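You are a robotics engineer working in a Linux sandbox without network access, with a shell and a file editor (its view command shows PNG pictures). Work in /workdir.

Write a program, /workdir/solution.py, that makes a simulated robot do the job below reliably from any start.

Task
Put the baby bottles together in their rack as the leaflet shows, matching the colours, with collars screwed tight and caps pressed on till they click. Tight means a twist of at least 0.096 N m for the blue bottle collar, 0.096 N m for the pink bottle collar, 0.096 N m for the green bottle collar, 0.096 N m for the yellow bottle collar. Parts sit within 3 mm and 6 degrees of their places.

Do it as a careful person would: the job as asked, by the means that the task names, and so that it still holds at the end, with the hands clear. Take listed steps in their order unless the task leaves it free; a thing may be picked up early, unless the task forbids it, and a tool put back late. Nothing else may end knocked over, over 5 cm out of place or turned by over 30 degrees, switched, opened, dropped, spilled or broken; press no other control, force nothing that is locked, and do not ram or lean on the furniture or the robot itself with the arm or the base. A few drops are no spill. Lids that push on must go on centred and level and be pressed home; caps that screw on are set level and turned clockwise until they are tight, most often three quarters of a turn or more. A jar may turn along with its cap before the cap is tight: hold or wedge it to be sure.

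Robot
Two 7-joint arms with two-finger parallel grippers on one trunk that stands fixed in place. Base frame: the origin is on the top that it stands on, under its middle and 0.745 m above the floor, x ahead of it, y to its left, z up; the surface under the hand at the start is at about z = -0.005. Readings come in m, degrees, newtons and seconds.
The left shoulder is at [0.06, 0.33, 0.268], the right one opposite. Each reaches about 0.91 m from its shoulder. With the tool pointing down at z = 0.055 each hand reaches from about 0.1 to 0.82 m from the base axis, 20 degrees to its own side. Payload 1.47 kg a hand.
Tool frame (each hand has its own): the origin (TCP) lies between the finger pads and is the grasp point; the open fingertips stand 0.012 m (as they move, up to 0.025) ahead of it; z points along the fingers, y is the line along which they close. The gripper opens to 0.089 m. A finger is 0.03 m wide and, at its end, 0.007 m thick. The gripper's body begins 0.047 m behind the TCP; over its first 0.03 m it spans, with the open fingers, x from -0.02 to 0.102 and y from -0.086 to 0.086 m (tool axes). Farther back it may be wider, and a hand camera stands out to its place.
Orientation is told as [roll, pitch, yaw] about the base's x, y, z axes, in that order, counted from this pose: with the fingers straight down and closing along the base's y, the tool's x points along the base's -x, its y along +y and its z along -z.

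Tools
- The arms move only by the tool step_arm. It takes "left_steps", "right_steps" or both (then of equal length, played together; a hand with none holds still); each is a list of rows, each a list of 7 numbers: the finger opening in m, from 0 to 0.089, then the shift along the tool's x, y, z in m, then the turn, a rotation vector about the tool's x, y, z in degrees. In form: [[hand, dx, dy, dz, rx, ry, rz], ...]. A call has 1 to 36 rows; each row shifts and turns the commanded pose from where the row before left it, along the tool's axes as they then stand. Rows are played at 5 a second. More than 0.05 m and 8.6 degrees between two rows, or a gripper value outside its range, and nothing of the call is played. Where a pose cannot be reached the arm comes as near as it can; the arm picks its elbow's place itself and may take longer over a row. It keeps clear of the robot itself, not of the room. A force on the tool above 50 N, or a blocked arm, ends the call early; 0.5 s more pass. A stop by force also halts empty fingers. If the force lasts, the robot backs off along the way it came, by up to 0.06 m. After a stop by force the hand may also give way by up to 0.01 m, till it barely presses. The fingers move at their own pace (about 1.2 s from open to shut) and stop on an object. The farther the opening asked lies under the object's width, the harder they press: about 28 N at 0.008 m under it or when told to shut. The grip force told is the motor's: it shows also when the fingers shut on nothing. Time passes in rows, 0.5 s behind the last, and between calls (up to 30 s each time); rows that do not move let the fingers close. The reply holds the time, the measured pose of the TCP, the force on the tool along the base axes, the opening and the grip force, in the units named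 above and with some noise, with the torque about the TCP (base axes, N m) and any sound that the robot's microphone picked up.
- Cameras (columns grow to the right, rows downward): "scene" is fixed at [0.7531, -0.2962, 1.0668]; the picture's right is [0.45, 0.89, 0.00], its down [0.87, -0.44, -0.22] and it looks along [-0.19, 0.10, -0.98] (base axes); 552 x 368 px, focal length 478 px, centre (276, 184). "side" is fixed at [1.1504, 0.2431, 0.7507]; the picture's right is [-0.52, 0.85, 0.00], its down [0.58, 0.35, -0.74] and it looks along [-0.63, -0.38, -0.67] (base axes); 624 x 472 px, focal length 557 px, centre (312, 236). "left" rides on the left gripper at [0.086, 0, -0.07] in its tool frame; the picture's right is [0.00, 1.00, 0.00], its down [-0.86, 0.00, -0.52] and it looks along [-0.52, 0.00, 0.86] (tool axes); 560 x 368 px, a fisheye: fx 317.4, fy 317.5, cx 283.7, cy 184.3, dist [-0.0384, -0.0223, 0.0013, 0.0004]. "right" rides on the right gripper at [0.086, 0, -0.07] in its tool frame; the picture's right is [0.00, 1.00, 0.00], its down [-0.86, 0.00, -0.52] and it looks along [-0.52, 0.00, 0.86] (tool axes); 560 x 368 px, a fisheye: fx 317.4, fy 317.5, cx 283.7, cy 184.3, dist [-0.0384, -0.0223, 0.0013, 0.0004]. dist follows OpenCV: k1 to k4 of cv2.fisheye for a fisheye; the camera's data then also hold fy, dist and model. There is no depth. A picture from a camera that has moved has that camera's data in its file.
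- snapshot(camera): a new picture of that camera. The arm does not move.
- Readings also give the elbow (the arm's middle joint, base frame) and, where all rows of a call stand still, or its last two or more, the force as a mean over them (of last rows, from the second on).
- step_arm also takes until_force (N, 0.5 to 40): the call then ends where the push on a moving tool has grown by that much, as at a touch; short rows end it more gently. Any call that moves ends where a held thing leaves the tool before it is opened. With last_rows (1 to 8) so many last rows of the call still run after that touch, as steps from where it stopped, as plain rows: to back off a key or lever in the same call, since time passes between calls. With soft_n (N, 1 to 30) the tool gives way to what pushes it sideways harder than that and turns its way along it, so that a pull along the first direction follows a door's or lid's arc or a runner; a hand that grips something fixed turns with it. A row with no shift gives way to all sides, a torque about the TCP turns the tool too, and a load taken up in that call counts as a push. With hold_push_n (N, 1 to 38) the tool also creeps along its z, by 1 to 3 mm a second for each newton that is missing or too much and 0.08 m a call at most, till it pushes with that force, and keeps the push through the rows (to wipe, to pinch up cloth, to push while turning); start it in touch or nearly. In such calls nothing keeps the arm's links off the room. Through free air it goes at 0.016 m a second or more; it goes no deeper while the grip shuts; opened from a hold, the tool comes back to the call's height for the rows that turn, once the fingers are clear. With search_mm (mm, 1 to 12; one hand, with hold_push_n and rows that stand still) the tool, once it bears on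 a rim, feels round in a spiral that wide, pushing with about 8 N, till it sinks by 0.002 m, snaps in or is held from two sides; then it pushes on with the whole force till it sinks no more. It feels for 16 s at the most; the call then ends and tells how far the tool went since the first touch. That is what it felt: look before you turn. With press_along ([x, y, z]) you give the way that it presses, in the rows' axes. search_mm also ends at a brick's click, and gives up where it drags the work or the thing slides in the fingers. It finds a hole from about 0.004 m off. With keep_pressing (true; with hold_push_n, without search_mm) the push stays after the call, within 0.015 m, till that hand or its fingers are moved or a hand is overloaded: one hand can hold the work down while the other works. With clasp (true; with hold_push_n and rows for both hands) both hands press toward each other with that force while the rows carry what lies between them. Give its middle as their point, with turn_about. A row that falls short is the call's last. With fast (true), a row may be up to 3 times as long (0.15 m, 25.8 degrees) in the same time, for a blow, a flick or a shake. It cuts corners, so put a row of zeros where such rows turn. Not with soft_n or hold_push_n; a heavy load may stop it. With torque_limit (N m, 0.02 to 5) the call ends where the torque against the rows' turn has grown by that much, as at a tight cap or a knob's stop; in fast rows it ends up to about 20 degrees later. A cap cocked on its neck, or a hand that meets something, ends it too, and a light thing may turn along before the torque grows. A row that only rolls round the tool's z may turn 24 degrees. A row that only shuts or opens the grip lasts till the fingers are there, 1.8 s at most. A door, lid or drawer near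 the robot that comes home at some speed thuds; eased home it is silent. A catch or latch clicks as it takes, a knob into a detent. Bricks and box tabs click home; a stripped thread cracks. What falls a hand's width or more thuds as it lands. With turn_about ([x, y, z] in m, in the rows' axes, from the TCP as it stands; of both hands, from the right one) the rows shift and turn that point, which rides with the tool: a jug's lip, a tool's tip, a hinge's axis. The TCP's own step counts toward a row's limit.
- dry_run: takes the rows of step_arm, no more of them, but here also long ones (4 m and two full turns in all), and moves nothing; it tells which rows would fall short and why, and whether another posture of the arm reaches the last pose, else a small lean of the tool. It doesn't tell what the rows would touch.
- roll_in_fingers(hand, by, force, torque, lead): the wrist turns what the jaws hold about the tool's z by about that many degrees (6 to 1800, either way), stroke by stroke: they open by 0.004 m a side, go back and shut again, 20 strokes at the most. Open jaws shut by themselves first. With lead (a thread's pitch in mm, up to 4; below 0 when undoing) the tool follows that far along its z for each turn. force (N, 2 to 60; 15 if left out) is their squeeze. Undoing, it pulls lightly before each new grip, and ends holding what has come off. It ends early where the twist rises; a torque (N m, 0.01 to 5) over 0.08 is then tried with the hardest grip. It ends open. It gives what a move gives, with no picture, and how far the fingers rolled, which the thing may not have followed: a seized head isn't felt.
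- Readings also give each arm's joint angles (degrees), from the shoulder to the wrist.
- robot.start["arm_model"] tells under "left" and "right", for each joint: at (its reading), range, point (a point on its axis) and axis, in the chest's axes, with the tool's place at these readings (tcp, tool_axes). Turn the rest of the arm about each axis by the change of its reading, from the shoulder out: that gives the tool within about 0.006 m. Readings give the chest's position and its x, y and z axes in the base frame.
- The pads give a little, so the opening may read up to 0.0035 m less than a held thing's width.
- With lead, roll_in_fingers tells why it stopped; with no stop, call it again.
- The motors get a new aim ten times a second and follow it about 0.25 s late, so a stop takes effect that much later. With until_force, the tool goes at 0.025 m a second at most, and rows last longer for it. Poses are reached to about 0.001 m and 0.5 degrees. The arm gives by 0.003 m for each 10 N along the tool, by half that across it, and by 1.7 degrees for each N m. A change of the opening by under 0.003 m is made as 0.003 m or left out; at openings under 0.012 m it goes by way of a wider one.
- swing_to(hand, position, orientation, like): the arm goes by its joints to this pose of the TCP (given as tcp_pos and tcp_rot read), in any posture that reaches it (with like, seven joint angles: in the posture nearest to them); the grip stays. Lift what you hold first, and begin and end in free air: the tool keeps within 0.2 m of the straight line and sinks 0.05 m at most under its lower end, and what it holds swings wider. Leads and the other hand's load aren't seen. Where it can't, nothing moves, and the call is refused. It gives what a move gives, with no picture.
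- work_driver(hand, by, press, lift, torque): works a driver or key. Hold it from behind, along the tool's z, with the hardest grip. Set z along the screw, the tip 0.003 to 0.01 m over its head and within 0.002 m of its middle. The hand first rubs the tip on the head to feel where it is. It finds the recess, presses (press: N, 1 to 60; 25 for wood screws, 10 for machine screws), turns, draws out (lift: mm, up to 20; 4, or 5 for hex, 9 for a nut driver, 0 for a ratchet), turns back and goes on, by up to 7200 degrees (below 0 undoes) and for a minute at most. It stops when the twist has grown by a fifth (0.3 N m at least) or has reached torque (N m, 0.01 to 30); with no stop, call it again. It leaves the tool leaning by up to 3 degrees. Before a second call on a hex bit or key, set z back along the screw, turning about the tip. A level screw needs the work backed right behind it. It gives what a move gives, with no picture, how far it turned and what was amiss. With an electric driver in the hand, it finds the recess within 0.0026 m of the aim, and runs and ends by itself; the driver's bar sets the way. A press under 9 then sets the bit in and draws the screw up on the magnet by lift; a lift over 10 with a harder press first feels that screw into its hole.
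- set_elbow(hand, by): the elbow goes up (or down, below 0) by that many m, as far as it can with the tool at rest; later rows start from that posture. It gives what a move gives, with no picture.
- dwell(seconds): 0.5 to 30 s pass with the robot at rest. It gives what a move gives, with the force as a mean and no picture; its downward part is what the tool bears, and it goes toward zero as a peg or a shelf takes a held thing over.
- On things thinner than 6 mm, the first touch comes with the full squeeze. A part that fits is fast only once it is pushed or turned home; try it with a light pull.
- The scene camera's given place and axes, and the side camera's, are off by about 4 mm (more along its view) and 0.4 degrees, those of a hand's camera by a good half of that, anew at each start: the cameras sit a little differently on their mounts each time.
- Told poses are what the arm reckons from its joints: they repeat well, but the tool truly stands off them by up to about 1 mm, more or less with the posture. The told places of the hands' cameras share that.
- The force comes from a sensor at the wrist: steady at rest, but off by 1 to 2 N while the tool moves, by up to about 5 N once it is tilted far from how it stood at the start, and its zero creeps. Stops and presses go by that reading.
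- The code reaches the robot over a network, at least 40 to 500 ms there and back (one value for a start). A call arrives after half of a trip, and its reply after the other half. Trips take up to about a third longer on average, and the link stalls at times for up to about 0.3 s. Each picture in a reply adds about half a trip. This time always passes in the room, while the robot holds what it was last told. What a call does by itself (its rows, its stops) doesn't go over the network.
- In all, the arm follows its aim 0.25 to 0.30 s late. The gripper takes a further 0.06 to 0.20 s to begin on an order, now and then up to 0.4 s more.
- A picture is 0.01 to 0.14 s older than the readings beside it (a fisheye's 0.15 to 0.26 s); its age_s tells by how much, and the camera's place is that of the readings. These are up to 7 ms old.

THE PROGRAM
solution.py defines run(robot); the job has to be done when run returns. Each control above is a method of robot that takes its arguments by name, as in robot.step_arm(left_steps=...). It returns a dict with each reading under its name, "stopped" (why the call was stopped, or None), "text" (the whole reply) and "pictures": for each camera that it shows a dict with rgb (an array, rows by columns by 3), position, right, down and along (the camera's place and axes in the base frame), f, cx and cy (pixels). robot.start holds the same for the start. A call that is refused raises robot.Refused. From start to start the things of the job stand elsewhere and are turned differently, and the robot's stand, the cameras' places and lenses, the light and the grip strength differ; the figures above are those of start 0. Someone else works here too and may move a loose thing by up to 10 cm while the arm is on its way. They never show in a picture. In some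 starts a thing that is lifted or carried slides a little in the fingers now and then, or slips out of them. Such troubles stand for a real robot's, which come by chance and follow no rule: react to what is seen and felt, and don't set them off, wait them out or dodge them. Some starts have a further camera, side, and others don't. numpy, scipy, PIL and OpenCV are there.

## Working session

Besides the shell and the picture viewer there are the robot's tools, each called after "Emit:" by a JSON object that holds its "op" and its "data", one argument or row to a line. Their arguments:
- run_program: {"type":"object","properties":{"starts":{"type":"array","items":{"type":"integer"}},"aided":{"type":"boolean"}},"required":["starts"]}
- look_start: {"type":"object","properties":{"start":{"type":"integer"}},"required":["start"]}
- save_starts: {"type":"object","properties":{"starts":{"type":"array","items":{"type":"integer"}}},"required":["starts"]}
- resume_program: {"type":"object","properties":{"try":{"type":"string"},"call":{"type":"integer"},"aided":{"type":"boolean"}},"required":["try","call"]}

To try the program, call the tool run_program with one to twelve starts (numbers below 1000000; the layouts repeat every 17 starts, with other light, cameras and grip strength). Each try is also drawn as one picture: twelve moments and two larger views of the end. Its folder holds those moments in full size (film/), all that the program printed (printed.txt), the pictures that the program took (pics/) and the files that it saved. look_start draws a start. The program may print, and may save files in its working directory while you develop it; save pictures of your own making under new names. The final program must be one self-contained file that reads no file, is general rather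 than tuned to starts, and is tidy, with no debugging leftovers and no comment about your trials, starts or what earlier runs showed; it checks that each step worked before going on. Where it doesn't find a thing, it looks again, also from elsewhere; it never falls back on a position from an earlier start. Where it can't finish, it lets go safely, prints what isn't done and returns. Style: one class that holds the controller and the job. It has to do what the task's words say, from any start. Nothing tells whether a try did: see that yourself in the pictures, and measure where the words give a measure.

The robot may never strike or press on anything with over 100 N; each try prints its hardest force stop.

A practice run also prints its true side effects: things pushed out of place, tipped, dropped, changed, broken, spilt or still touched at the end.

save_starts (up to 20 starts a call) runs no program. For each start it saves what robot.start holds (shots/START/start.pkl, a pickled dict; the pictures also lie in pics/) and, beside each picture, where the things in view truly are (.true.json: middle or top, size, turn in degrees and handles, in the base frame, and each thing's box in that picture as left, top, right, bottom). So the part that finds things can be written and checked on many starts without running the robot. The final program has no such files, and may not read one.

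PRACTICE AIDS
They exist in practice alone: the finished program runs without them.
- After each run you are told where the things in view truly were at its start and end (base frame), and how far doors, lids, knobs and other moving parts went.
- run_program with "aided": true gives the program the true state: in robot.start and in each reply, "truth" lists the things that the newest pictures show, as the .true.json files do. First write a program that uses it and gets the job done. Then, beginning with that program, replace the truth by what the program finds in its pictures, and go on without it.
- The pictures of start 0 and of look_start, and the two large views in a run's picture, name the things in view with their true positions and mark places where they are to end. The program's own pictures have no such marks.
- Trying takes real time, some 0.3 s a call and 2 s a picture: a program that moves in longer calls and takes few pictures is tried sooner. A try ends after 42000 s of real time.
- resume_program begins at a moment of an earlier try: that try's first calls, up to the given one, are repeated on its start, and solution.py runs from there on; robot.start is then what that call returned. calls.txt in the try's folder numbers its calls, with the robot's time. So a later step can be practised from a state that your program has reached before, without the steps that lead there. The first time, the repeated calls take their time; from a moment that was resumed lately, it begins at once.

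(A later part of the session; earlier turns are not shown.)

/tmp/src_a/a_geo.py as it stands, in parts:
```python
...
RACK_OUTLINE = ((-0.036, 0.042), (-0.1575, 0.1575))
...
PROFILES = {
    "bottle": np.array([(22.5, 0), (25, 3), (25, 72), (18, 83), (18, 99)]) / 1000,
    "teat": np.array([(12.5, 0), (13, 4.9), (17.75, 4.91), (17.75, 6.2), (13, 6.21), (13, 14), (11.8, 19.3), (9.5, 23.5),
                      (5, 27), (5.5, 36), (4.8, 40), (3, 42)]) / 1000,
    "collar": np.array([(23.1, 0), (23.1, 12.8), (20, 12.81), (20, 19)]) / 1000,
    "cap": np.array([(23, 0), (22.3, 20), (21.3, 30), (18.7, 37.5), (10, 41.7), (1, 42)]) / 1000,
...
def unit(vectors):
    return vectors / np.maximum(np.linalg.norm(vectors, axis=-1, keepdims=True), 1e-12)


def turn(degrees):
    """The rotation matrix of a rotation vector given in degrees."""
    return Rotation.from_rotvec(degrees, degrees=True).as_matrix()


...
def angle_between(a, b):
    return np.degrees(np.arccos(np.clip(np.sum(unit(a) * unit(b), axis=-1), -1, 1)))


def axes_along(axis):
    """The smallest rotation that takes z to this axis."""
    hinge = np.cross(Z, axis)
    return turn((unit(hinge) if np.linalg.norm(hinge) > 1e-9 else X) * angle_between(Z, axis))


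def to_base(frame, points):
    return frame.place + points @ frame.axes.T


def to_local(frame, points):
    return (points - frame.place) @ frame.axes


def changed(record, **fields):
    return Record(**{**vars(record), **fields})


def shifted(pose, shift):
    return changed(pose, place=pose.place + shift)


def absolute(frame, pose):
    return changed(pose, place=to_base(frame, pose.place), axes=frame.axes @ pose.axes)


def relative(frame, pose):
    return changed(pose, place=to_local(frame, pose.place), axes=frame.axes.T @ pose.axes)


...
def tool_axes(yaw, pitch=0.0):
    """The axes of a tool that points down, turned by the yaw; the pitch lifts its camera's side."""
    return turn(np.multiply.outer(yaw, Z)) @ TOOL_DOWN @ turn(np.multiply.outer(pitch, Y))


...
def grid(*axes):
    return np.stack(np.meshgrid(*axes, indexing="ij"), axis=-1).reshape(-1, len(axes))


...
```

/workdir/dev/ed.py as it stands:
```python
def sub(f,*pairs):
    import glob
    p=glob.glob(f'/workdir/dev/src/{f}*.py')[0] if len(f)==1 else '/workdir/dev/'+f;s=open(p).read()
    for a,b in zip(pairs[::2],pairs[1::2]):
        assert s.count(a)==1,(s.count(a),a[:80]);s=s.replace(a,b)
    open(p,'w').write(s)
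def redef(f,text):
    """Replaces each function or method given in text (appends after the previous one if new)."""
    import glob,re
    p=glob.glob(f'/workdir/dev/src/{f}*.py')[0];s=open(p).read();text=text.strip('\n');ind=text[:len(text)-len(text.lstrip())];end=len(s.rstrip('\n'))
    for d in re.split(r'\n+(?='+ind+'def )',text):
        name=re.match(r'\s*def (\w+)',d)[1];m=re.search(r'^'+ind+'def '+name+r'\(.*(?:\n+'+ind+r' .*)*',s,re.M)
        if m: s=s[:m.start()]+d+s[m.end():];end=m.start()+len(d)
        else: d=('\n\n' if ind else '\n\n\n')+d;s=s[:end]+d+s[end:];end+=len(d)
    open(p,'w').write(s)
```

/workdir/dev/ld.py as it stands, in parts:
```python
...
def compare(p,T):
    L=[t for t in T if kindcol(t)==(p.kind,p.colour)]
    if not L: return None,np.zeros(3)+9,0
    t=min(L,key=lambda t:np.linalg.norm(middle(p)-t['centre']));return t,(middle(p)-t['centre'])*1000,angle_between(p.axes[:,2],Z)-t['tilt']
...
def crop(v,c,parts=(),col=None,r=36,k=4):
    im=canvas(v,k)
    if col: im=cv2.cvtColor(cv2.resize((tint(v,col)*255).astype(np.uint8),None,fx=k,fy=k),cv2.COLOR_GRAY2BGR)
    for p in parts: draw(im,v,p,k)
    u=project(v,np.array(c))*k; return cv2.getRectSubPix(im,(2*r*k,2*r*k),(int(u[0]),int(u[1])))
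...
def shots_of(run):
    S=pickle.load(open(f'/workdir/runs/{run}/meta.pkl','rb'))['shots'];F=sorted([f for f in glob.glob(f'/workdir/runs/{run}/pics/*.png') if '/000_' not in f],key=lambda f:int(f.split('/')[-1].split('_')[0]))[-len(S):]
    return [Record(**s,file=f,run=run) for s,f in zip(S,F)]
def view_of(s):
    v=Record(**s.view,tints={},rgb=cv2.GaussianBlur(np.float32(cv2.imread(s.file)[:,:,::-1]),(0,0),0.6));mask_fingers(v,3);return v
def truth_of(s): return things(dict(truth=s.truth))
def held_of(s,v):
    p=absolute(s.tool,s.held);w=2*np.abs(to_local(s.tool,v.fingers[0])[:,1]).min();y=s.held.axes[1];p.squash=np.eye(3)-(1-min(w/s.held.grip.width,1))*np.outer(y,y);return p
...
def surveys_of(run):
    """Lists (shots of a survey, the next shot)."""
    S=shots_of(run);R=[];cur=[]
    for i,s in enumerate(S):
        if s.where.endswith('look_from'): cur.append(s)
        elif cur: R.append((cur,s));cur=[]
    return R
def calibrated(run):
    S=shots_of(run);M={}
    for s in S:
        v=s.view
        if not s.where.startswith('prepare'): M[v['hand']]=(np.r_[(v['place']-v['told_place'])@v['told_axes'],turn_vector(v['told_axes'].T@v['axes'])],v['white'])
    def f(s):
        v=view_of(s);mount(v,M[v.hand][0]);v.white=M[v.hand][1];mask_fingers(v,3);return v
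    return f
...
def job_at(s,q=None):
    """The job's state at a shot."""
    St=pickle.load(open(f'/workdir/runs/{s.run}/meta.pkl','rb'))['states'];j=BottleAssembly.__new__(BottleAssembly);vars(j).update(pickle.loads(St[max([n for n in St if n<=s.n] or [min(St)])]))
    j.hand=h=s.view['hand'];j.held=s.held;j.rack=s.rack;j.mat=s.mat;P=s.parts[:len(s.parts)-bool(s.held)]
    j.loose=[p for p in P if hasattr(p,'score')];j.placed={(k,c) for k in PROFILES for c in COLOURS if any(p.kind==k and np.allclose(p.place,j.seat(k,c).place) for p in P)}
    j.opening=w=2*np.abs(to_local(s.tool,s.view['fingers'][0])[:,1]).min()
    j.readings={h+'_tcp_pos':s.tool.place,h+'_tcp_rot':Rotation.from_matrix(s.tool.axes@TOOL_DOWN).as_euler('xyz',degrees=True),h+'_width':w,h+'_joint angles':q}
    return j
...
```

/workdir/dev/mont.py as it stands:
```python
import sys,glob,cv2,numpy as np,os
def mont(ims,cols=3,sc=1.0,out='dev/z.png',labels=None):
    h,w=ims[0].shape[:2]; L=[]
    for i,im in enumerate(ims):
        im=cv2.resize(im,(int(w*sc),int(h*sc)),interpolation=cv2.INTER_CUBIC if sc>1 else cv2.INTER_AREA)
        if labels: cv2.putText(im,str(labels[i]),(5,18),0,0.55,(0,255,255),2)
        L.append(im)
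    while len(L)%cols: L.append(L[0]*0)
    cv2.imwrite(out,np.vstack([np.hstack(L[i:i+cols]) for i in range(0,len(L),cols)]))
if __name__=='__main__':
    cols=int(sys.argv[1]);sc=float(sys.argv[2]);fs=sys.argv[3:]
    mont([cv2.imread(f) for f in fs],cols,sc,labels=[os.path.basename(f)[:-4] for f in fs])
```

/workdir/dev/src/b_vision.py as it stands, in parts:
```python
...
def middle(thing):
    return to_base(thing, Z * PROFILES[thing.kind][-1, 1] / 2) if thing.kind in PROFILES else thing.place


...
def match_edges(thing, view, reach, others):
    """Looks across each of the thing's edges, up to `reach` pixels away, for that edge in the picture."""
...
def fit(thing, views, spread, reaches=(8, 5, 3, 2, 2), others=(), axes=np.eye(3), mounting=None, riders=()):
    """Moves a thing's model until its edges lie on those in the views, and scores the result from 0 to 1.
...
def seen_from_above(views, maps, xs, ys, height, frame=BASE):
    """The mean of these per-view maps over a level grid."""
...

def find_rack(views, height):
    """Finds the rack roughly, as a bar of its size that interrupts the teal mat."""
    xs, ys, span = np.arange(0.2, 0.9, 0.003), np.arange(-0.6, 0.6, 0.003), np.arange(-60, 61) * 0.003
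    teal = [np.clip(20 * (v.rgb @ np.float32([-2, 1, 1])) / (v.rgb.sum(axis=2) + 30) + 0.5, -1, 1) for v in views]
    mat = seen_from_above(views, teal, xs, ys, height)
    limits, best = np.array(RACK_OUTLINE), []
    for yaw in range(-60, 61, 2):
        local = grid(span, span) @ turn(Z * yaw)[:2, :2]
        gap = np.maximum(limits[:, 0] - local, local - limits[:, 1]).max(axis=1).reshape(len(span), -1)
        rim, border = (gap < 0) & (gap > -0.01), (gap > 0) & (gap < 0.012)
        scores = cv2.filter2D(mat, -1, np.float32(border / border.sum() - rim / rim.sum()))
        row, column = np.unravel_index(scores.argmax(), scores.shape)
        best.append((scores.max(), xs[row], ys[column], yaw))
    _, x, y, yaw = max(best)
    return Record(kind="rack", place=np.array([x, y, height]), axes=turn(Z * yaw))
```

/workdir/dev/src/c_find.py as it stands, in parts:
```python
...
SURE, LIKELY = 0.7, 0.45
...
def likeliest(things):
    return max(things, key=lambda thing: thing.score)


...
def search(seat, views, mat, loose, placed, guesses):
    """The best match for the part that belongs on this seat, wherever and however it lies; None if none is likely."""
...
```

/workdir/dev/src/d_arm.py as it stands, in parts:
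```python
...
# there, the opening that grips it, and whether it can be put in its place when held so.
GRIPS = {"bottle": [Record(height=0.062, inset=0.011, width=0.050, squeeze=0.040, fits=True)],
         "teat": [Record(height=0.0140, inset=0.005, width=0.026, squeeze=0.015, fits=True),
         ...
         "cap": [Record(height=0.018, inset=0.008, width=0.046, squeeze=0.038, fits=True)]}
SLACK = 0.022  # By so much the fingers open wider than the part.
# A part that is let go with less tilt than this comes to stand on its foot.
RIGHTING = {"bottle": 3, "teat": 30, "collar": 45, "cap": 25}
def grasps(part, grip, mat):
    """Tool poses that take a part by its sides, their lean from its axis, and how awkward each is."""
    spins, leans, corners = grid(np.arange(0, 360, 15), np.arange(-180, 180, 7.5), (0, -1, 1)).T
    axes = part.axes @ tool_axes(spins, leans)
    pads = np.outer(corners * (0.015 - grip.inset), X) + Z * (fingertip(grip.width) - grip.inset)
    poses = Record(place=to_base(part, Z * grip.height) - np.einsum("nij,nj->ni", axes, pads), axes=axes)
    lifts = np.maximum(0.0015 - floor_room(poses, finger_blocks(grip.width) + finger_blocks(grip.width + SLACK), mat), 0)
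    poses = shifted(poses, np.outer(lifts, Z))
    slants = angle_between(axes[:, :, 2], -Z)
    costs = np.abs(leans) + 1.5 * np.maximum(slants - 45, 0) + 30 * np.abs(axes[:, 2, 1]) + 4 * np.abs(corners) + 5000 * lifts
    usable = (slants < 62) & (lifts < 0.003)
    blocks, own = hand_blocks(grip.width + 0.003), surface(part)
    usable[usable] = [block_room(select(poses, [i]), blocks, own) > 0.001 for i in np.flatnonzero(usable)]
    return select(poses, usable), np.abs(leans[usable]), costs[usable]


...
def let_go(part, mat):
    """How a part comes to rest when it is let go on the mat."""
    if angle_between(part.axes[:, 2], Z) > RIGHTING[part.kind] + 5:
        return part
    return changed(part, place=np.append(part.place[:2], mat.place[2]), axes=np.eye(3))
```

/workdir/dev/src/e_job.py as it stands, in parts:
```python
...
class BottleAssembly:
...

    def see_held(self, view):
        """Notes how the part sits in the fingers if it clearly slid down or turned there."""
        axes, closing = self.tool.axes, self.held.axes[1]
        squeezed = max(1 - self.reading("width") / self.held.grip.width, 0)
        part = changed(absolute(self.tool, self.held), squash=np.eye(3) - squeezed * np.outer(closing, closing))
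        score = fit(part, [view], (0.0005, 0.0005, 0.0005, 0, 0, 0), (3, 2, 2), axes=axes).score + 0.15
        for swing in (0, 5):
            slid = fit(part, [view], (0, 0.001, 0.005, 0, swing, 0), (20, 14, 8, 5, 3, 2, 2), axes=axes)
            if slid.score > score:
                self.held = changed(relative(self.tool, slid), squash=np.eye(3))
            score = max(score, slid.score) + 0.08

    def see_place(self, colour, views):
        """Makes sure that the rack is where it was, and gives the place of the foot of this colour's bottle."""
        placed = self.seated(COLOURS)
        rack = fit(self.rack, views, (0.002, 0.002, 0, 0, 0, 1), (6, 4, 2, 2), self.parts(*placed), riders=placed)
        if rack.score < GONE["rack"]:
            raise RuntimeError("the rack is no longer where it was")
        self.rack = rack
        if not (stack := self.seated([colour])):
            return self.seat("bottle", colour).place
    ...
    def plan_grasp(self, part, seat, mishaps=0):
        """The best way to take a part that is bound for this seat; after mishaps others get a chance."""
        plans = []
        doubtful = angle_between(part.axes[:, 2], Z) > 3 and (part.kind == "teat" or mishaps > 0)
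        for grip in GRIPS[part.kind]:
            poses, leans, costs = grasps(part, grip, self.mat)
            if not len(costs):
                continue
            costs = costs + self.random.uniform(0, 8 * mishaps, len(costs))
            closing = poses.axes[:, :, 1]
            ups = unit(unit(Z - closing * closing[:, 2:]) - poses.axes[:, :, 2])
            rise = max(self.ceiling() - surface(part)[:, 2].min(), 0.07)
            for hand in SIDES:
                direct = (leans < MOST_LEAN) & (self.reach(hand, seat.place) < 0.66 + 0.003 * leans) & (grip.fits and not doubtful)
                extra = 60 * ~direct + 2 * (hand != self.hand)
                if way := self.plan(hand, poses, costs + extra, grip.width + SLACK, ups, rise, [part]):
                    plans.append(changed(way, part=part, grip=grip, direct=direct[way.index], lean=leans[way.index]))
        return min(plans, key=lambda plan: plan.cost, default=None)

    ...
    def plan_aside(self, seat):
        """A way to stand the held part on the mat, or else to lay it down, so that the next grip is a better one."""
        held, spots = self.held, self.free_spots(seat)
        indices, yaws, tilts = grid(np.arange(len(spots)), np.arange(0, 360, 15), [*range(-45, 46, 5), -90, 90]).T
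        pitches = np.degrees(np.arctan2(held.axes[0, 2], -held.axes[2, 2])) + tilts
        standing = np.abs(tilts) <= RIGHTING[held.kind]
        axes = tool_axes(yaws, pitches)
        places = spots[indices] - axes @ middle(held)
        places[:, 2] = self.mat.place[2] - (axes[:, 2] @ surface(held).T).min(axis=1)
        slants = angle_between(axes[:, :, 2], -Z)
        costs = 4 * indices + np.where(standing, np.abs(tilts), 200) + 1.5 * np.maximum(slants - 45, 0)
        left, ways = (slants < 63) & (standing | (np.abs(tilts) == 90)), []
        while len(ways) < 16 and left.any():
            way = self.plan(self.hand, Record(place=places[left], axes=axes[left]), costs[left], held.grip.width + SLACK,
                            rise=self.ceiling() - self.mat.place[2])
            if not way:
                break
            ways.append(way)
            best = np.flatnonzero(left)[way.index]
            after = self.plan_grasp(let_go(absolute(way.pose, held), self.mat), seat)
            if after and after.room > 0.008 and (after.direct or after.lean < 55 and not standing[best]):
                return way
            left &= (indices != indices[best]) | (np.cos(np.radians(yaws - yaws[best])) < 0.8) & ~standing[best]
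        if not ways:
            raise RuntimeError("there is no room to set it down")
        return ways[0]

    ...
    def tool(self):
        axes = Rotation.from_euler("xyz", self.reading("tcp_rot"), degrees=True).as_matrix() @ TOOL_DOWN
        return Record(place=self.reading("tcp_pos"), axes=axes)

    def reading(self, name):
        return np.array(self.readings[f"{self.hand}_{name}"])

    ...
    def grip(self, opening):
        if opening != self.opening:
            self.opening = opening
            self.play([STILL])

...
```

```bash
cd /workdir && cat dev/t_close.py; python - <<'E'
import re,glob,numpy as np
for f in sorted(glob.glob('/workdir/runs/01[69]_start*/log.txt')):
    prev='';o=[]
    for l in open(f):
        if 'fit see_held' in l and 'see_held' not in prev:
            m=re.search(r'see_held (\w+) (\w+) .* tilt ([\d.]+) score ([\d.]+) ERR \[([^]]*)\] truetilt (\d+)',l)
            if m:
                e=np.array(m[5].split(),float)
                if np.abs(e).max()>2.2 or abs(float(m[3])-float(m[6]))>4: o.append(f'{n} {m[1][:3]} s{m[4]} {e.round().astype(int).tolist()} t{float(m[3]):.0f}/{m[6]}')
        elif l[0].isdigit(): n=l.split()[0]
        prev=l
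    print(f.split('/')[-2],'; '.join(o))
E
```

```text
"""Close views: pick, held and examine."""
exec(open('dev/ld.py').read())
from multiprocessing import Pool
cv2.setNumThreads(1)
def one(run):
    S=shots_of(run);R=[]
    for i,s in enumerate(S):
        if s.held and s.where.endswith('take_aim') and not S[i-1].where.endswith('take_aim'):
            v=view_of(s);p=held_of(s,v);t,e,a=compare(p,truth_of(s));A=s.tool.axes
            if np.linalg.norm(e)>2 or abs(a)>1.5: continue
            k=fit(p,[v],(.0005,.0005,.0005,0,0,0),(3,2,2),axes=A);f=fit(p,[v],(0,.001,.005,0,5,0),(14,8,5,3,2,2),axes=A);g=fit(p,[v],(0,.001,.005,0,0,0),(14,8,5,3,2,2),axes=A)
            R.append(('held',p.kind,k.score,f.score-k.score,(middle(f)-middle(p))@A[:,2]*1000,np.degrees(np.cross(p.axes[:,2],f.axes[:,2])@A[:,1]),g.score-k.score,(middle(g)-middle(p))@A[:,2]*1000))
        if s.where=='pick' and S[i-2].where=='pick':
            k,c=s.job;p=min([p for p in s.parts if p.kind==k],key=lambda p:np.linalg.norm(middle(p)-s.tool.place));t,e,a=compare(p,truth_of(s))
            if np.linalg.norm(e)>15: continue
            f=fit(p,[view_of(s)],SLIDING,(8,5,3,2,2),[o for o in s.parts if o is not p]);R.append(('pick',k,f.score,np.linalg.norm(compare(f,truth_of(s))[1])))
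        if s.where=='examine' and S[i-1].where=='examine':
            k,c=s.job;p=min([p for p in s.parts if p.kind==k],key=lambda p:np.linalg.norm((middle(p)-s.tool.place)[:2]))
            f=fit(shifted(p,Z*(SET_DOWN[k]-HOME[k])/2),[view_of(S[i-1]),view_of(s)],(0.005,0.005,0.005,5,5,5),(12,8,5,3,2,2),[o for o in s.parts if o is not p]);t,e,a=compare(f,truth_of(s))
            if t['tilt']<3: R.append(('exam',k,f.score,np.linalg.norm(e),abs(a)))
    return R
if __name__=='__main__':
    A=sum(Pool(2).map(one,sys.argv[1:]),[])
    for w in ('held','pick','exam'):
        for k in PROFILES:
            a=np.array([r[2:] for r in A if r[:2]==(w,k)]);print(w,k,len(a),' '.join('/'.join(f'{x:.2f}' for x in np.percentile(c,[0,50,100])) for c in a.T))
016_start0 
016_start1 
016_start2 261 tea s0.42 [1, -6, 6] t0/3; 636 cap s0.38 [-1, -1, 0] t0/5; 639 cap s0.34 [-1, -1, 0] t0/5
016_start3 
016_start4 391 tea s0.51 [-2, -1, 0] t20/1
016_start6 392 bot s0.12 [-202, 71, 293] t55/90; 578 tea s0.59 [-1, 2, -3] t0/5; 822 tea s0.32 [0, 0, 1] t0/5; 825 tea s0.47 [1, -1, 1] t0/8
019_start11 292 tea s0.62 [1, 2, 0] t0/3; 521 col s0.81 [0, 0, -2] t0/0
019_start13 460 bot s0.20 [0, -1, 12] t0/1; 463 bot s0.23 [1, -1, 12] t0/1; 471 bot s0.19 [-1, 0, 12] t2/2; 474 bot s0.18 [-1, 0, 13] t0/2; 482 bot s0.18 [0, 0, 12] t0/1; 485 bot s0.18 [0, -1, 12] t0/1; 494 bot s0.22 [0, 0, 13] t1/0
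019_start14 671 cap s0.29 [0, 0, 4] t0/0; 674 cap s0.63 [-1, -1, 2] t0/11
019_start15 
019_start16 
019_start6 
019_start7 
019_start9 
```

```bash
cd /workdir && awk '$1>=664 && $1<=690 && $1 ~ /^[0-9]+$/{on=1} $1>690 && $1 ~ /^[0-9]+$/{on=0} on' runs/019_start14/log.txt | grep -v "follow" | sed -E 's/ q \[[^]]*\]//; s/, / /g; s/0\.([0-9]{2})/.\1/g' | cut -c1-170; python - <<'E'
exec(open('dev/ld.py').read())
ims=[]
for run,n in (('019_start14',673),('019_start14',676),('019_start13',462),('016_start2',263)):
    s=[s for s in shots_of(run) if s.n==n][0];v=view_of(s);p=held_of(s,v);ims.append(crop(v,middle(p),[p],r=120,k=2))
mont(ims,4,0.9)
E
```

```text
665 t1083.5 pick.approach.move l [.5584 .2795 .0385] [0.1 0.0 -180.0] F [-0.3 0.2 0.2] Tz .03 w .0675 0.2  
668 t1087.0 pick.grip l [.5586 .2789 .0387] [-0.1 0.0 -179.9] F [-0.4 0.2 0.5] Tz .03 w .042 15.3  
669 t1088.7 pick.move l [.5585 .2794 .0584] [-0.1 0.0 -179.9] F [-0.1 0.4 0.0] Tz .03 w .042 15.1  
670 t1090.9 pick.move l [.5586 .2792 .2131] [-0.1 0.0 -179.9] F [-0.3 0.5 -0.2] Tz .02 w .042 14.3  
671 t1092.9 put_in.travel.swing l [.4998 -.0374 .2216] [0.0 -0.2 90.2] F [-0.2 0.0 0.2] Tz .02 w .0411 12.6  
    fit see_held cap pink [ .4996 -.0381  .2084] tilt 0.1 score .29 ERR [-0.4 -0.1  4.4] truetilt 0 yaw 105.0
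    fit see_held cap pink [ .4997 -.0375  .205 ] tilt 0.1 score .34 ERR [-0.3  0.5  1. ] truetilt 0 yaw 105.0
    fit see_held cap pink [ .4994 -.0375  .2056] tilt 10.7 score .59 ERR [-0.6  0.5  1.6] truetilt 0 yaw 105.0
    fit see_place rack  [.4995 .0014 .0307] tilt 0.0 score .76 yaw -.74
    fit see_place bottle pink [ .4994 -.0378  .0592] tilt 0.0 score .75 ERR [-0.6  0.2 -0.8] truetilt 0 yaw 44.0
674 t1095.8 put_in.move l [.4992 -.0402 .2143] [0.0 -10.8 90.1] F [-0.1 0.7 0.1] Tz .02 w .0411 13.0  
    fit see_held cap pink [ .4991 -.0377  .199 ] tilt 0.2 score .63 ERR [-0.9 -0.7  2. ] truetilt 11 yaw 106.0
    fit see_held cap pink [ .4991 -.0373  .1988] tilt 0.2 score .59 ERR [-0.9 -0.3  1.8] truetilt 11 yaw 106.0
    fit see_held cap pink [ .4991 -.0374  .199 ] tilt 0.9 score .59 ERR [-0.9 -0.4  2. ] truetilt 11 yaw 106.0
    fit see_place rack  [.499  .0012 .0307] tilt 0.0 score .70 yaw -.36
    fit see_place bottle pink [ .4994 -.0381  .0592] tilt 0.0 score .80 ERR [-0.6 -0.1 -0.8] truetilt 0 yaw 44.0
677 t1098.5 put_in.move l [0.5 -.041 .1999] [0.1 -10.3 90.1] F [-0.2 0.3 0.4] Tz .02 w .0411 13.2  
678 t1101.0 put_in.move l [.4993 -.041 .1624] [0.0 -10.8 90.1] F [-0.2 0.4 0.2] Tz .03 w .0435 19.3  
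679 t1102.8 put_in.touch.move l [.4993 -.0412 .1597] [-0.2 -10.4 90.1] F [0.0 0.6 1.5] Tz .02 w .0435 17.0 stopped in row 6 (left hand): the force on the tool changed by 
680 t1120.0 put_in l [.4993 -.0422 .1514] [-0.4 -10.2 88.9] F [0.0 0.8 0.6] Tz .03 w .0435 16.9  ['the left tool went since the first touch: [-.0005 -.0001 -.008]']
681 t1121.3 put_in.release.grip l [.4993 -.0419 .1524] [-0.4 -10.2 88.9] F [-0.1 0.7 0.3] Tz .03 w .0579 0.1  
682 t1123.1 put_in.release.move l [.4993 -.0425 .1821] [-0.3 -10.2 89.9] F [-0.1 0.4 0.1] Tz .03 w .0579 0.1  
683 t1124.3 put_in.release.withdraw.move l [.4989 -.0439 .2047] [-0.1 -10.0 89.8] F [-0.1 0.4 0.0] Tz .03 w .0579 0.1  
684 t1125.4 examine.travel.swing l [.4989 -.0381 .2052] [0.2 0.0 99.7] F [0.0 0.6 0.2] Tz .03 w .0579 0.0  
687 t1130.8 examine.travel.swing l [.4991 -.0378 .2047] [0.1 -0.1 -100.3] F [-0.1 0.5 0.2] Tz .03 w .0579 0.2  
    fit see_place rack  [.4991 .0006 .0307] tilt 0.0 score .65 yaw -.51
    fit see_place bottle pink [ .4993 -.0386  .0592] tilt 0.0 score .62 ERR [-0.7 -0.6 -0.8] truetilt 0 yaw 45.0
    fit examine cap pink [ .4992 -.0392  .1351] tilt 2.3 score .69 ERR [-0.8 -0.2  1.1] truetilt 0 yaw 104.0
690 t1133.7 press.move l [.4992 -.039 .2007] [0.1 -0.1 -100.4] F [-0.2 0.1 0.1] Tz .02 w .0579 0.2  
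```

View /workdir/dev/z.png

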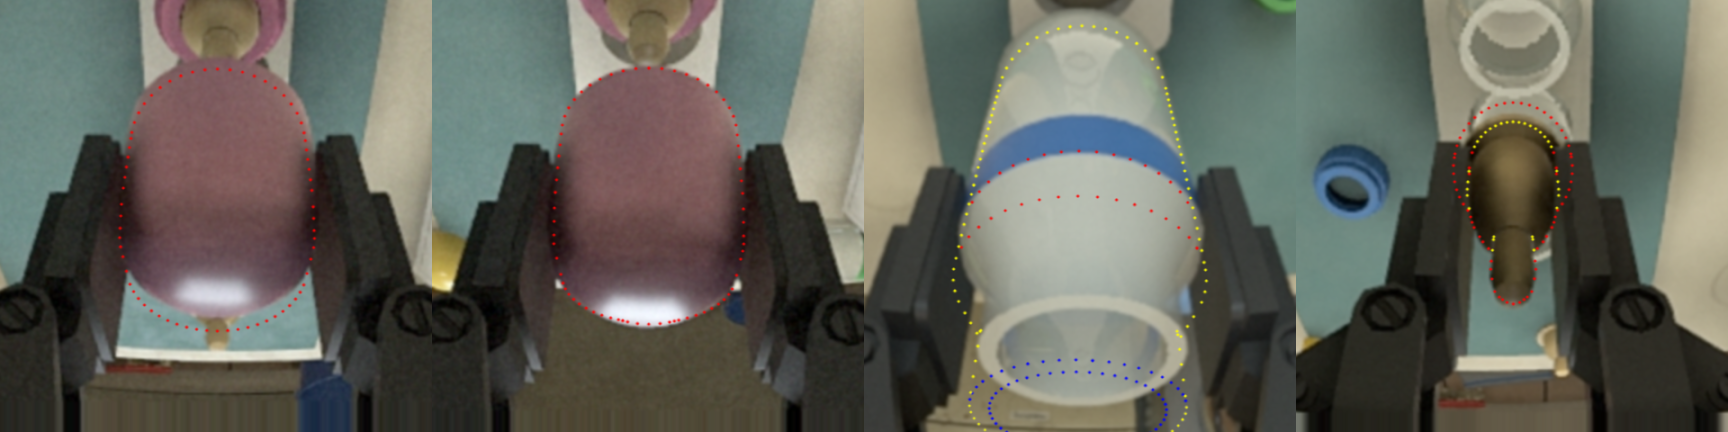

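```bash
cd /workdir && export OMP_NUM_THREADS=1 OPENBLAS_NUM_THREADS=1 && cat > dev/a.py <<'E'
exec(open('dev/ld.py').read())
from collections import defaultdict
D=defaultdict(list)
for run in ['016_start0','016_start1','016_start3','019_start7','019_start11','019_start15','019_start16']:
    S=shots_of(run)
    for i,s in enumerate(S):
        if s.held and s.where.endswith('take_aim') and not S[i-1].where.endswith('take_aim'):
            v=view_of(s);p=held_of(s,v);t,e,a=compare(p,truth_of(s))
            if np.linalg.norm(e)>2 or abs(a)>1.5: continue
            D[p.kind,'err'].append(e@s.tool.axes)
            m=match_edges(p,v,6,[]);l=to_local(p,m.points);tl=(m.points-p.place)@s.tool.axes;d=np.linalg.norm(m.points-v.place,axis=1)
            for z,x,f,tr in zip(l[:,2],tl[:,0]/np.hypot(tl[:,0],tl[:,1]),m.found*d/317*1000,m.trust):
                if tr>.15: D[p.kind,int(round(z*1000/2)*2),int(np.round(x*0.8))].append(f)
for k in ('cap','collar','teat'):
    print(k,'err',np.mean(D[k,'err'],0).round(2),np.std(D[k,'err'],0).round(2))
    for side in (1,0,-1): print('  ',side,' '.join(f'{q[1]}:{np.median(D[q]):.1f}({len(D[q])})' for q in sorted(q for q in D if len(q)==3 and q[0]==k and q[2]==side and len(D[q])>15)))
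E
python dev/a.py
```

```text
cap err [-0.44 -0.32 -0.12] [0.5  0.38 0.62]
   1 0:0.2(363)
   0 0:0.2(151) 2:-0.1(48) 6:-0.2(16) 38:0.6(199)
   -1 38:0.9(303)
collar err [ 0.   -0.27  0.04] [0.63 0.38 0.48]
   1 0:0.0(312) 18:0.0(159) 20:0.0(158)
   0 0:0.3(148) 12:0.1(28) 18:-0.2(326) 20:-0.1(342)
   -1 18:-0.3(278) 20:-0.2(281)
teat err [-0.05 -0.24  0.08] [0.64 0.35 0.42]
   1 0:-0.9(18) 4:-0.5(685)
   0 4:-0.4(17) 24:-0.1(47) 26:0.1(19) 28:0.2(77) 32:0.2(48) 34:0.2(48) 36:0.2(46) 38:0.2(44) 40:-0.0(41)
   -1 24:-0.2(58) 40:0.2(33) 42:-0.2(91)
```

```bash
cd /workdir && export OMP_NUM_THREADS=1 OPENBLAS_NUM_THREADS=1 && cat > dev/a.py <<'E'
exec(open('dev/ld.py').read())
C=[]
for run in ['016_start0','016_start1','016_start3','019_start7','019_start11','019_start15','019_start16']:
    S=shots_of(run);f=calibrated(run)
    for i,s in enumerate(S):
        if not s.job or s.job[0]!='cap': continue
        if s.held and s.where.endswith('take_aim') and not S[i-1].where.endswith('take_aim'):
            v=view_of(s);C.append((0,held_of(s,v),[v],[]))
        if s.where=='pick' and S[i-2].where=='pick':
            p=min([p for p in s.parts if p.kind=='cap'],key=lambda p:np.linalg.norm(middle(p)-s.tool.place));C.append((1,p,[view_of(x) for x in S[i-2:i+1]],[o for o in s.parts if o is not p]))
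        if s.where=='examine' and S[i-1].where=='examine':
            p=min([p for p in s.parts if p.kind=='cap'],key=lambda p:np.linalg.norm((middle(p)-s.tool.place)[:2]));C.append((2,shifted(p,Z*.001),[view_of(S[i-1]),view_of(s)],[o for o in s.parts if o is not p]))
for prof in ([(21.3, 30), (18.7, 37.5), (10, 41.7)],[(21.3, 30), (19.3, 38), (10, 41.7)],[(21.7, 30), (20, 37), (10, 41.7)],[(21.8, 30), (20.3, 36), (17,39.5),(10, 41.7)],[(21.8, 30), (20.6, 35), (18.3,38.7),(12, 41.5)],[(21.6, 32), (18.8,38.6),(12, 41.8)]):
    PROFILES['cap']=np.array([(23, 0), (22.3, 20), *prof, (1, 42)])/1000;R=[]
    for w,p,V,O in C:
        q=fit(p,V,(.001,.001,.001,0,0,0),(6,3,2,2),O);R.append((w,q.score,(q.place-p.place)[2]*1000))
    R=np.array(R);print(prof,[(R[R[:,0]==w,1].mean().round(2).item(),R[R[:,0]==w,1].min().round(2).item(),np.median(R[R[:,0]==w,2]).round(1).item()) for w in range(3)])
E
python dev/a.py
```

```text
[(21.3, 30), (18.7, 37.5), (10, 41.7)] [(0.69, 0.55, 1.3), (0.81, 0.53, 1.1), (0.66, 0.58, 1.2)]
[(21.3, 30), (19.3, 38), (10, 41.7)] [(0.69, 0.56, 0.1), (0.8, 0.51, 0.1), (0.65, 0.57, -0.0)]
[(21.7, 30), (20, 37), (10, 41.7)] [(0.67, 0.54, 0.4), (0.77, 0.5, -0.1), (0.63, 0.55, -0.2)]
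[(21.8, 30), (20.3, 36), (17, 39.5), (10, 41.7)] [(0.7, 0.54, 0.7), (0.76, 0.48, 0.2), (0.61, 0.51, 0.1)]
[(21.8, 30), (20.6, 35), (18.3, 38.7), (12, 41.5)] [(0.7, 0.56, 0.5), (0.77, 0.47, 0.1), (0.62, 0.52, 0.3)]
[(21.6, 32), (18.8, 38.6), (12, 41.8)] [(0.69, 0.53, 0.1), (0.78, 0.46, -0.2), (0.64, 0.56, -0.1)]
```

```bash
cd /workdir && export OMP_NUM_THREADS=1 OPENBLAS_NUM_THREADS=1 && python - <<'E'
exec(open('dev/ed.py').read())
sub('a','(18.7, 37.5)','(19.3, 38)')
redef('e','''
    def see_held(self, view):
        """Notes how the part sits in the fingers if it clearly slid down or turned there."""
        closing, across = self.tool.axes[:, 1], self.held.axes[1]
        down = unit(closing * closing[2] - Z)
        axes = np.stack([np.cross(closing, down), closing, down], axis=1)
        squeezed = max(1 - self.reading("width") / self.held.grip.width, 0)
        part = changed(absolute(self.tool, self.held), squash=np.eye(3) - squeezed * np.outer(across, across))

        def scored(guess):
            return changed(guess, score=fit(guess, [view], (0.0005, 0.0005, 0.0005, 0, 0, 0), (3, 2, 2)).score)

        score = scored(part).score
        for swing in (0, 5):
            slid = likeliest(scored(fit(shifted(part, down * slide), [view], (0, 0.001, 0.003, 0, swing, 0), (12, 8, 5, 3, 2), axes=axes))
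                             for slide in np.arange(0, PROFILES[part.kind][-1, 1] / 3, 0.004))
            if slid.score > score + 0.15:
                self.held = changed(relative(self.tool, slid), squash=np.eye(3))
            score = max(score, slid.score)
''')
E
cat > dev/t_slide.py <<'E'
exec(open('dev/ld.py').read())
from multiprocessing import Pool
cv2.setNumThreads(1)
def one(run):
    S=shots_of(run);R=[]
    for i,s in enumerate(S):
        if s.held and s.where.endswith('take_aim') and not S[i-1].where.endswith('take_aim'):
            v=view_of(s);j=job_at(s);p=absolute(s.tool,s.held);t,e,a=compare(p,truth_of(s))
            if np.linalg.norm(e)>2.2 or abs(a)>4:
                j.see_held(v);q=absolute(s.tool,j.held);print(run,s.n,p.kind,'real',e.round(1),round(a),'->',compare(q,truth_of(s))[1].round(1),round(compare(q,truth_of(s))[2]));continue
            for d,r in ((0,0),(3,0),(7,0),(13,0),(0,15),(0,-15)):
                g=to_base(p,Z*p.grip.height);T=turn(s.tool.axes[:,1]*r);j.held=relative(s.tool,changed(p,place=g+T@(p.place-g)+Z*d/1000,axes=T@p.axes));j.see_held(v);q=absolute(s.tool,j.held)
                R.append((p.kind,d,r,np.linalg.norm(q.place-p.place)*1000,angle_between(q.axes[:,2],p.axes[:,2])))
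    return R
if __name__=='__main__':
    A=sum(Pool(2).map(one,sys.argv[1:]),[])
    for k in PROFILES:
        print(k,' | '.join(f'{c}: '+' '.join('/'.join(f'{x:.0f}' for x in np.percentile(col,[50,90,100])) for col in np.array([r[3:] for r in A if r[:3]==(k,*c)]).T) for c in ((0,0),(3,0),(7,0),(13,0),(0,15),(0,-15))))
E
time python dev/t_slide.py 016_start{2,4} 019_start{7,11,13,14,15,16}
```

```text
016_start2 638 cap real [-1.  -0.9 -0.5] -5 -> [-1.  -0.9 -0.5] -5
019_start11 101 bottle real [ 1.   2.4 -0.5] 0 -> [ 1.   2.4 -0.5] 0
019_start11 322 collar real [ 1.5  1.9 -0.5] 0 -> [ 1.5  1.9 -0.5] 0
019_start13 462 bottle real [ 0.1 -0.9 12.2] -1 -> [ 0.4 -0.9  0.4] -1
016_start4 390 teat real [-2.1 -1.  -0.4] -1 -> [-2.1 -1.  -0. ] 7
019_start7 196 bottle real [-1.7 -1.6 -1. ] -1 -> [-1.7 -1.6 -1. ] -1
019_start14 673 cap real [-0.4  0.5  4.6] 0 -> [-0.5  0.5 -0.2] 0
bottle (0, 0): 0/0/0 0/0/0 | (3, 0): 1/3/3 0/0/0 | (7, 0): 1/1/1 0/0/0 | (13, 0): 1/1/1 0/0/0 | (0, 15): 17/18/18 15/15/15 | (0, -15): 16/17/17 15/15/15
teat (0, 0): 0/0/0 0/0/0 | (3, 0): 3/3/3 0/0/0 | (7, 0): 1/1/2 0/0/0 | (13, 0): 1/2/7 0/0/15 | (0, 15): 4/4/8 15/15/15 | (0, -15): 4/4/7 15/15/15
collar (0, 0): 0/0/0 0/0/0 | (3, 0): 1/3/3 0/0/0 | (7, 0): 1/1/7 0/0/0 | (13, 0): 1/2/13 0/0/13 | (0, 15): 1/2/3 0/15/15 | (0, -15): 2/2/2 15/15/15
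cap (0, 0): 0/0/0 0/0/0 | (3, 0): 1/3/3 0/0/0 | (7, 0): 0/1/1 0/0/0 | (13, 0): 0/1/1 0/0/0 | (0, 15): 1/5/5 5/15/15 | (0, -15): 1/2/13 2/4/15
real	1m14.335s
user	2m20.108s
sys	0m0.448s
```

```bash
cd /workdir && export OMP_NUM_THREADS=1 OPENBLAS_NUM_THREADS=1 && python - <<'E'
exec(open('dev/ed.py').read())
redef('e','''
    def see_held(self, view):
        """Notes how the part sits in the fingers if it clearly slid down or turned there."""
        closing, across = self.tool.axes[:, 1], self.held.axes[1]
        down = unit(closing * closing[2] - Z)
        axes = np.stack([np.cross(closing, down), closing, down], axis=1)
        squeezed = max(1 - self.reading("width") / self.held.grip.width, 0)
        part = changed(absolute(self.tool, self.held), squash=np.eye(3) - squeezed * np.outer(across, across))
        pads = Record(place=to_base(part, Z * part.grip.height), axes=np.eye(3))

        def scored(guess):
            return changed(guess, score=fit(guess, [view], (0.0005, 0.0005, 0.0005, 0, 0, 0), (3, 2, 2)).score)

        def trial(slide, swing):
            guess = absolute(Record(place=pads.place + down * slide, axes=turn(closing * swing)), relative(pads, part))
            return scored(fit(guess, [view], (0, 0.001, 0.003, 0, 3 * bool(swing), 0), (12, 8, 5, 3, 2), axes=axes))

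        score, slides = scored(part).score, np.arange(0, PROFILES[part.kind][-1, 1] / 3, 0.004)
        for changes in (grid(slides, [0]), grid(slides[:3:2], np.arange(-36, 37, 8))):
            if score < SURE:
                slid = likeliest(trial(*change) for change in changes)
                if slid.score > score + 0.15:
                    self.held = changed(relative(self.tool, slid), squash=np.eye(3))
                score = max(score, slid.score)
''')
E
time python dev/t_slide.py 016_start{2,4} 019_start{7,11,13,14,15,16}
```

```text
016_start4 390 teat real [-2.1 -1.  -0.4] -1 -> [-2.  -1.4  0.3] 7
019_start11 101 bottle real [ 1.   2.4 -0.5] 0 -> [ 1.   2.4 -0.5] 0
019_start11 322 collar real [ 1.5  1.9 -0.5] 0 -> [ 1.5  1.9 -0.5] 0
019_start14 673 cap real [-0.4  0.5  4.6] 0 -> [-0.5  0.5 -0.2] 0
016_start2 638 cap real [-1.  -0.9 -0.5] -5 -> [-1.  -0.9 -0.5] -5
019_start7 196 bottle real [-1.7 -1.6 -1. ] -1 -> [-1.7 -1.6 -1. ] -1
019_start13 462 bottle real [ 0.1 -0.9 12.2] -1 -> [ 0.4 -0.9  0.4] -1
bottle (0, 0): 0/0/0 0/0/0 | (3, 0): 1/3/3 0/0/0 | (7, 0): 1/1/1 0/0/0 | (13, 0): 1/1/1 0/0/0 | (0, 15): 1/2/3 0/1/2 | (0, -15): 1/2/2 0/1/2
teat (0, 0): 0/0/5 0/0/15 | (3, 0): 3/3/3 0/0/0 | (7, 0): 1/1/2 0/0/0 | (13, 0): 1/2/2 0/0/0 | (0, 15): 4/4/8 15/15/15 | (0, -15): 4/4/9 15/15/27
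collar (0, 0): 0/0/0 0/0/0 | (3, 0): 1/3/3 0/0/0 | (7, 0): 1/1/7 0/0/0 | (13, 0): 1/3/13 0/0/0 | (0, 15): 1/1/2 1/2/15 | (0, -15): 1/2/2 1/5/15
cap (0, 0): 0/0/0 0/0/0 | (3, 0): 1/3/3 0/0/0 | (7, 0): 0/1/1 0/0/0 | (13, 0): 0/1/1 0/0/0 | (0, 15): 1/5/5 4/15/15 | (0, -15): 1/4/13 3/11/15
real	1m47.545s
user	3m18.500s
sys	0m0.293s
```

```bash
cd /workdir && export OMP_NUM_THREADS=1 OPENBLAS_NUM_THREADS=1 && python - <<'E'
exec(open('dev/ed.py').read())
sub('e','''        for changes in (grid(slides, [0]), grid(slides[:3:2], np.arange(-36, 37, 8))):
            if score < SURE:''','''        for enough, changes in ((SURE, grid(slides, [0])), (LIKELY, grid(slides[:3:2], np.arange(-36, 37, 8)))):
            if score < enough:''')
redef('b','''
def find_rack(views, height):
    """Finds the rack roughly, as a bar of its size that has more red light than the teal mat on all four sides."""
    xs, ys, span = np.arange(0.2, 0.9, 0.003), np.arange(-0.6, 0.6, 0.003), np.arange(-60, 61) * 0.003
    reds = [np.log(view.rgb + 10) @ np.float32([3, -1, -1]) for view in views]
    level = seen_from_above(views, [red - np.median(red) for red in reds], xs, ys, height)
    limits, best = np.array(RACK_OUTLINE), []
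    for yaw in range(-60, 61, 2):
        local = grid(span, span) @ turn(Z * yaw)[:2, :2]
        gaps = np.hstack([limits[:, 0] - local, local - limits[:, 1]]).T.reshape(4, len(span), -1)
        scores = 1
        for gap in np.where(gaps == gaps.max(axis=0), gaps, 1):
            rim, border = (gap < 0) & (gap > -0.012), (gap > 0) & (gap < 0.015)
            scores = scores * np.clip(cv2.filter2D(level, -1, np.float32(rim / rim.sum() - border / border.sum())), 0.02, 1)
        row, column = np.unravel_index(scores.argmax(), scores.shape)
        best.append((scores.max(), xs[row], ys[column], yaw))
    _, x, y, yaw = max(best)
    return Record(kind="rack", place=np.array([x, y, height]), axes=turn(Z * yaw))
''')
E
cat > dev/t_frack.py <<'E'
exec(open('dev/ld.py').read())
import time
from multiprocessing import Pool
cv2.setNumThreads(1)
def one(run):
    S=shots_of(run);P=[view_of(s) for s in S if s.where=='prepare'];o=run;t=time.time()
    for n in (1,2):
        r0=find_rack(P[:n],.03);r=fit(r0,P[:n],(0.02, 0.02, 0.02, 0, 0, 5), (10, 6, 4, 2, 2));o+=f' | {r.place.round(3)} {r.score:.2f} d{np.linalg.norm(r.place-r0.place)*1000:.0f}'
    if S[-1].rack:
        f=calibrated(run)
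        for sv,nx in surveys_of(run)[-3:]:
            r0=find_rack([f(s) for s in sv[:8]],nx.rack.place[2]);o+=f' S{np.linalg.norm(nx.rack.place-r0.place)*1000:.0f}'
        E=[view_of(s) for s in S[-30:] if s.where=='examine'];o+=f' E{np.linalg.norm(find_rack(E,.03).place-S[-1].rack.place)*1000:.0f}'
    return o+f' [{time.time()-t:.0f}s]'
if __name__=='__main__':
    for o in Pool(2).imap(one,sys.argv[1:]): print(o)
E
python dev/t_frack.py 016_start{0,1,2,3,4} 019_start{6,7,9,11,13,14,15,16}; python dev/t_lay.py
```

```text
016_start0 | [ 0.51  -0.113  0.025] 0.97 d5 | [ 0.51  -0.113  0.025] 0.98 d6 S2 S1 S1 E137 [7s]
016_start1 | [ 0.47  -0.072  0.031] 0.97 d5 | [ 0.47  -0.072  0.03 ] 0.97 d3 S2 S2 E2 [6s]
016_start2 | [0.454 0.044 0.028] 0.96 d3 | [0.454 0.044 0.028] 0.98 d3 S1 S1 S1 E4 [8s]
016_start3 | [0.43  0.09  0.019] 0.95 d11 | [0.429 0.09  0.019] 0.97 d12 S1 E5 [5s]
016_start4 | [0.476 0.029 0.023] 0.96 d7 | [0.475 0.029 0.024] 0.98 d7 S3 S0 S0 E5 [8s]
019_start6 | [0.506 0.039 0.03 ] 0.96 d3 | [0.506 0.039 0.029] 0.98 d1 S3 S3 S3 E5 [8s]
019_start7 | [ 0.498 -0.112  0.026] 0.97 d4 | [ 0.498 -0.112  0.025] 0.97 d5 S2 S3 S3 E3 [8s]
019_start9 | [ 0.55  -0.075  0.031] 0.86 d2 | [ 0.55  -0.075  0.031] 0.85 d2 [2s]
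019_start11 | [ 0.453 -0.064  0.032] 0.97 d5 | [ 0.452 -0.064  0.031] 0.98 d4 S3 E7 [5s]
019_start13 | [0.532 0.011 0.03 ] 0.97 d2 | [0.532 0.011 0.03 ] 0.98 d2 S1 S2 S2 E2 [8s]
019_start14 | [0.498 0.002 0.031] 0.97 d2 | [0.498 0.002 0.031] 0.98 d5 S3 S1 S1 E2 [8s]
019_start15 | [ 0.475 -0.049  0.03 ] 0.96 d3 | [ 0.475 -0.049  0.03 ] 0.98 d2 S3 S2 E0 [6s]
019_start16 | [ 0.482 -0.051  0.032] 0.96 d4 | [ 0.483 -0.051  0.031] 0.96 d1 S3 S1 E4 [7s]
0 n=16 rack [ 0.511 -0.116  0.03 ] -14 right r 0.162 az 40 left r 0.278 az 31
1 n=16 rack [ 0.466 -0.07   0.028] -9 right r 0.111 az 49 left r 0.201 az 49
2 n=16 rack [0.457 0.04  0.037] 7 right r 0.176 az 1 left r 0.253 az 73
3 n=16 rack [0.426 0.092 0.024] 13 right r 0.208 az 53 left r 0.090 az 54
4 n=16 rack [0.476 0.025 0.033] 7 right r 0.172 az 22 left r 0.189 az 68
5 n=16 rack [ 0.482 -0.068  0.04 ] -10 right r 0.207 az 66 left r 0.182 az 17
6 n=16 rack [0.501 0.046 0.025] 3 right r 0.194 az 49 left r 0.147 az 36
7 n=16 rack [ 0.497 -0.109  0.028] -16 right r 0.119 az 68 left r 0.239 az 38
8 n=16 rack [ 0.512 -0.016  0.034] -0 right r 0.187 az 42 left r 0.197 az 33
9 n=16 rack [ 0.557 -0.083  0.042] -8 right r 0.154 az -5 left r 0.332 az 49
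10 n=16 rack [ 0.491 -0.085  0.023] -10 right r 0.178 az 44 left r 0.165 az 41
11 n=16 rack [ 0.45  -0.071  0.025] -7 right r 0.140 az 70 left r 0.142 az 47
12 n=16 rack [0.513 0.073 0.027] 8 right r 0.192 az 31 left r 0.180 az 49
13 n=16 rack [0.53  0.012 0.029] 1 right r 0.249 az 59 left r 0.170 az 7
14 n=16 rack [ 0.49  -0.011  0.021] 0 right r 0.216 az 37 left r 0.159 az 41
15 n=16 rack [ 0.467 -0.049  0.025] -7 right r 0.107 az 51 left r 0.182 az 56
16 n=16 rack [ 0.471 -0.059  0.028] -7 right r 0.175 az 48 left r 0.121 az 60
```

```bash
cd /workdir && export OMP_NUM_THREADS=1 OPENBLAS_NUM_THREADS=1 && python - <<'E'
exec(open('dev/ed.py').read())
sub('d','''GRIPS = {"bottle": [Record(height=0.062, inset=0.011, width=0.050, squeeze=0.040, fits=True)],''',
'''GRIPS = {"bottle": [Record(height=0.062, inset=0.011, width=0.050, squeeze=0.040, fits=True),
                    Record(height=0.030, inset=0.011, width=0.050, squeeze=0.040, fits=False)],''',
'''    axes = part.axes @ tool_axes(spins, leans)
''','''    axis = part.axes[:, 2]
    axes = axes_along(axis) @ tool_axes(spins + np.degrees(np.arctan2(axis[1], axis[0])), leans)
''',
'''    usable = (slants < 62) & (lifts < 0.003)''','''    usable = (slants < MOST_SLANT - 1) & (lifts < 0.003)''',
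'''SLACK = 0.022''','''MOST_SLANT = 63  # How far the tool may point away from straight down, in degrees.
SLACK = 0.022''')
sub('e','''extra = 60 * ~direct + 2 * (hand != self.hand)''','''extra = 60 * ~direct + 50 * (leans > MOST_SLANT + RIGHTING[part.kind]) + 10 * (not grip.fits) + 2 * (hand != self.hand)''',
'''(slants < 63)''','''(slants < MOST_SLANT)''',
'''            ways.append(way)
            best = np.flatnonzero(left)[way.index]
            after = self.plan_grasp(let_go(absolute(way.pose, held), self.mat), seat)
            if after and after.room > 0.008 and (after.direct or after.lean < 55 and not standing[best]):
                return way
''','''            after = self.plan_grasp(let_go(absolute(way.pose, held), self.mat), seat)
            if after and after.direct and after.room > 0.008:
                return way
            ways.append(changed(way, cost=way.cost + (after.cost if after else 500)))
            best = np.flatnonzero(left)[way.index]
''','''        return ways[0]''','''        return min(ways, key=lambda way: way.cost)''')
E
timeout 570 python dev/t_plan.py
```

```text
0 least [-90, 40] | ycol L22 r15 [15s]
1 least [40, 40] [16s]
2 least [-90, 40] | pcol L0 r6 [18s]
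3 least [40, 40] [19s]
4 least [40, 40] | pbot L105 r18 aside t90 r8 | pbot L53 r15 aside t0 r18 | ybot L52 r17 aside t90 r18 | ybot L30 r8 | btea L8 r12 aside t0 r18 [38s]
5 least [40, 40] | btea L15 r18 aside t0 r18 [15s]
6 least [40, 40] | bbot L75 r18 aside t90 r18 | bbot L30 r12 | ybot L82 r18 aside t90 r18 | ybot L53 r18 aside t0 r16 | ytea L23 r14 aside t0 r18 [36s]
7 least [40, 40] | pbot L82 r18 aside t90 r18 | pbot L52 r15 aside t0 r18 [30s]
8 least [40, 40] | btea L7 r18 aside t0 r18 [15s]
9 least [-90, 40] | btea L0 r18 aside t0 r18 | gcap L23 r18 [15s]
10 least [40, 40] | ycol L22 r8 [14s]
11 least [40, 40] [18s]
12 least [40, 40] | bcap L22 r18 [15s]
13 least [40, -90] | ptea L38 r18 aside t0 r18 | ycap L23 r18 [15s]
14 least [40, 40] | gbot L75 r18 aside t90 r18 | gbot L30 r5 | ptea L0 r7 [29s]
15 least [40, 40] | ytea L7 r18 aside t0 r18 [15s]
16 least [40, 40] | gtea L30 r18 aside t0 r18 [17s]
```

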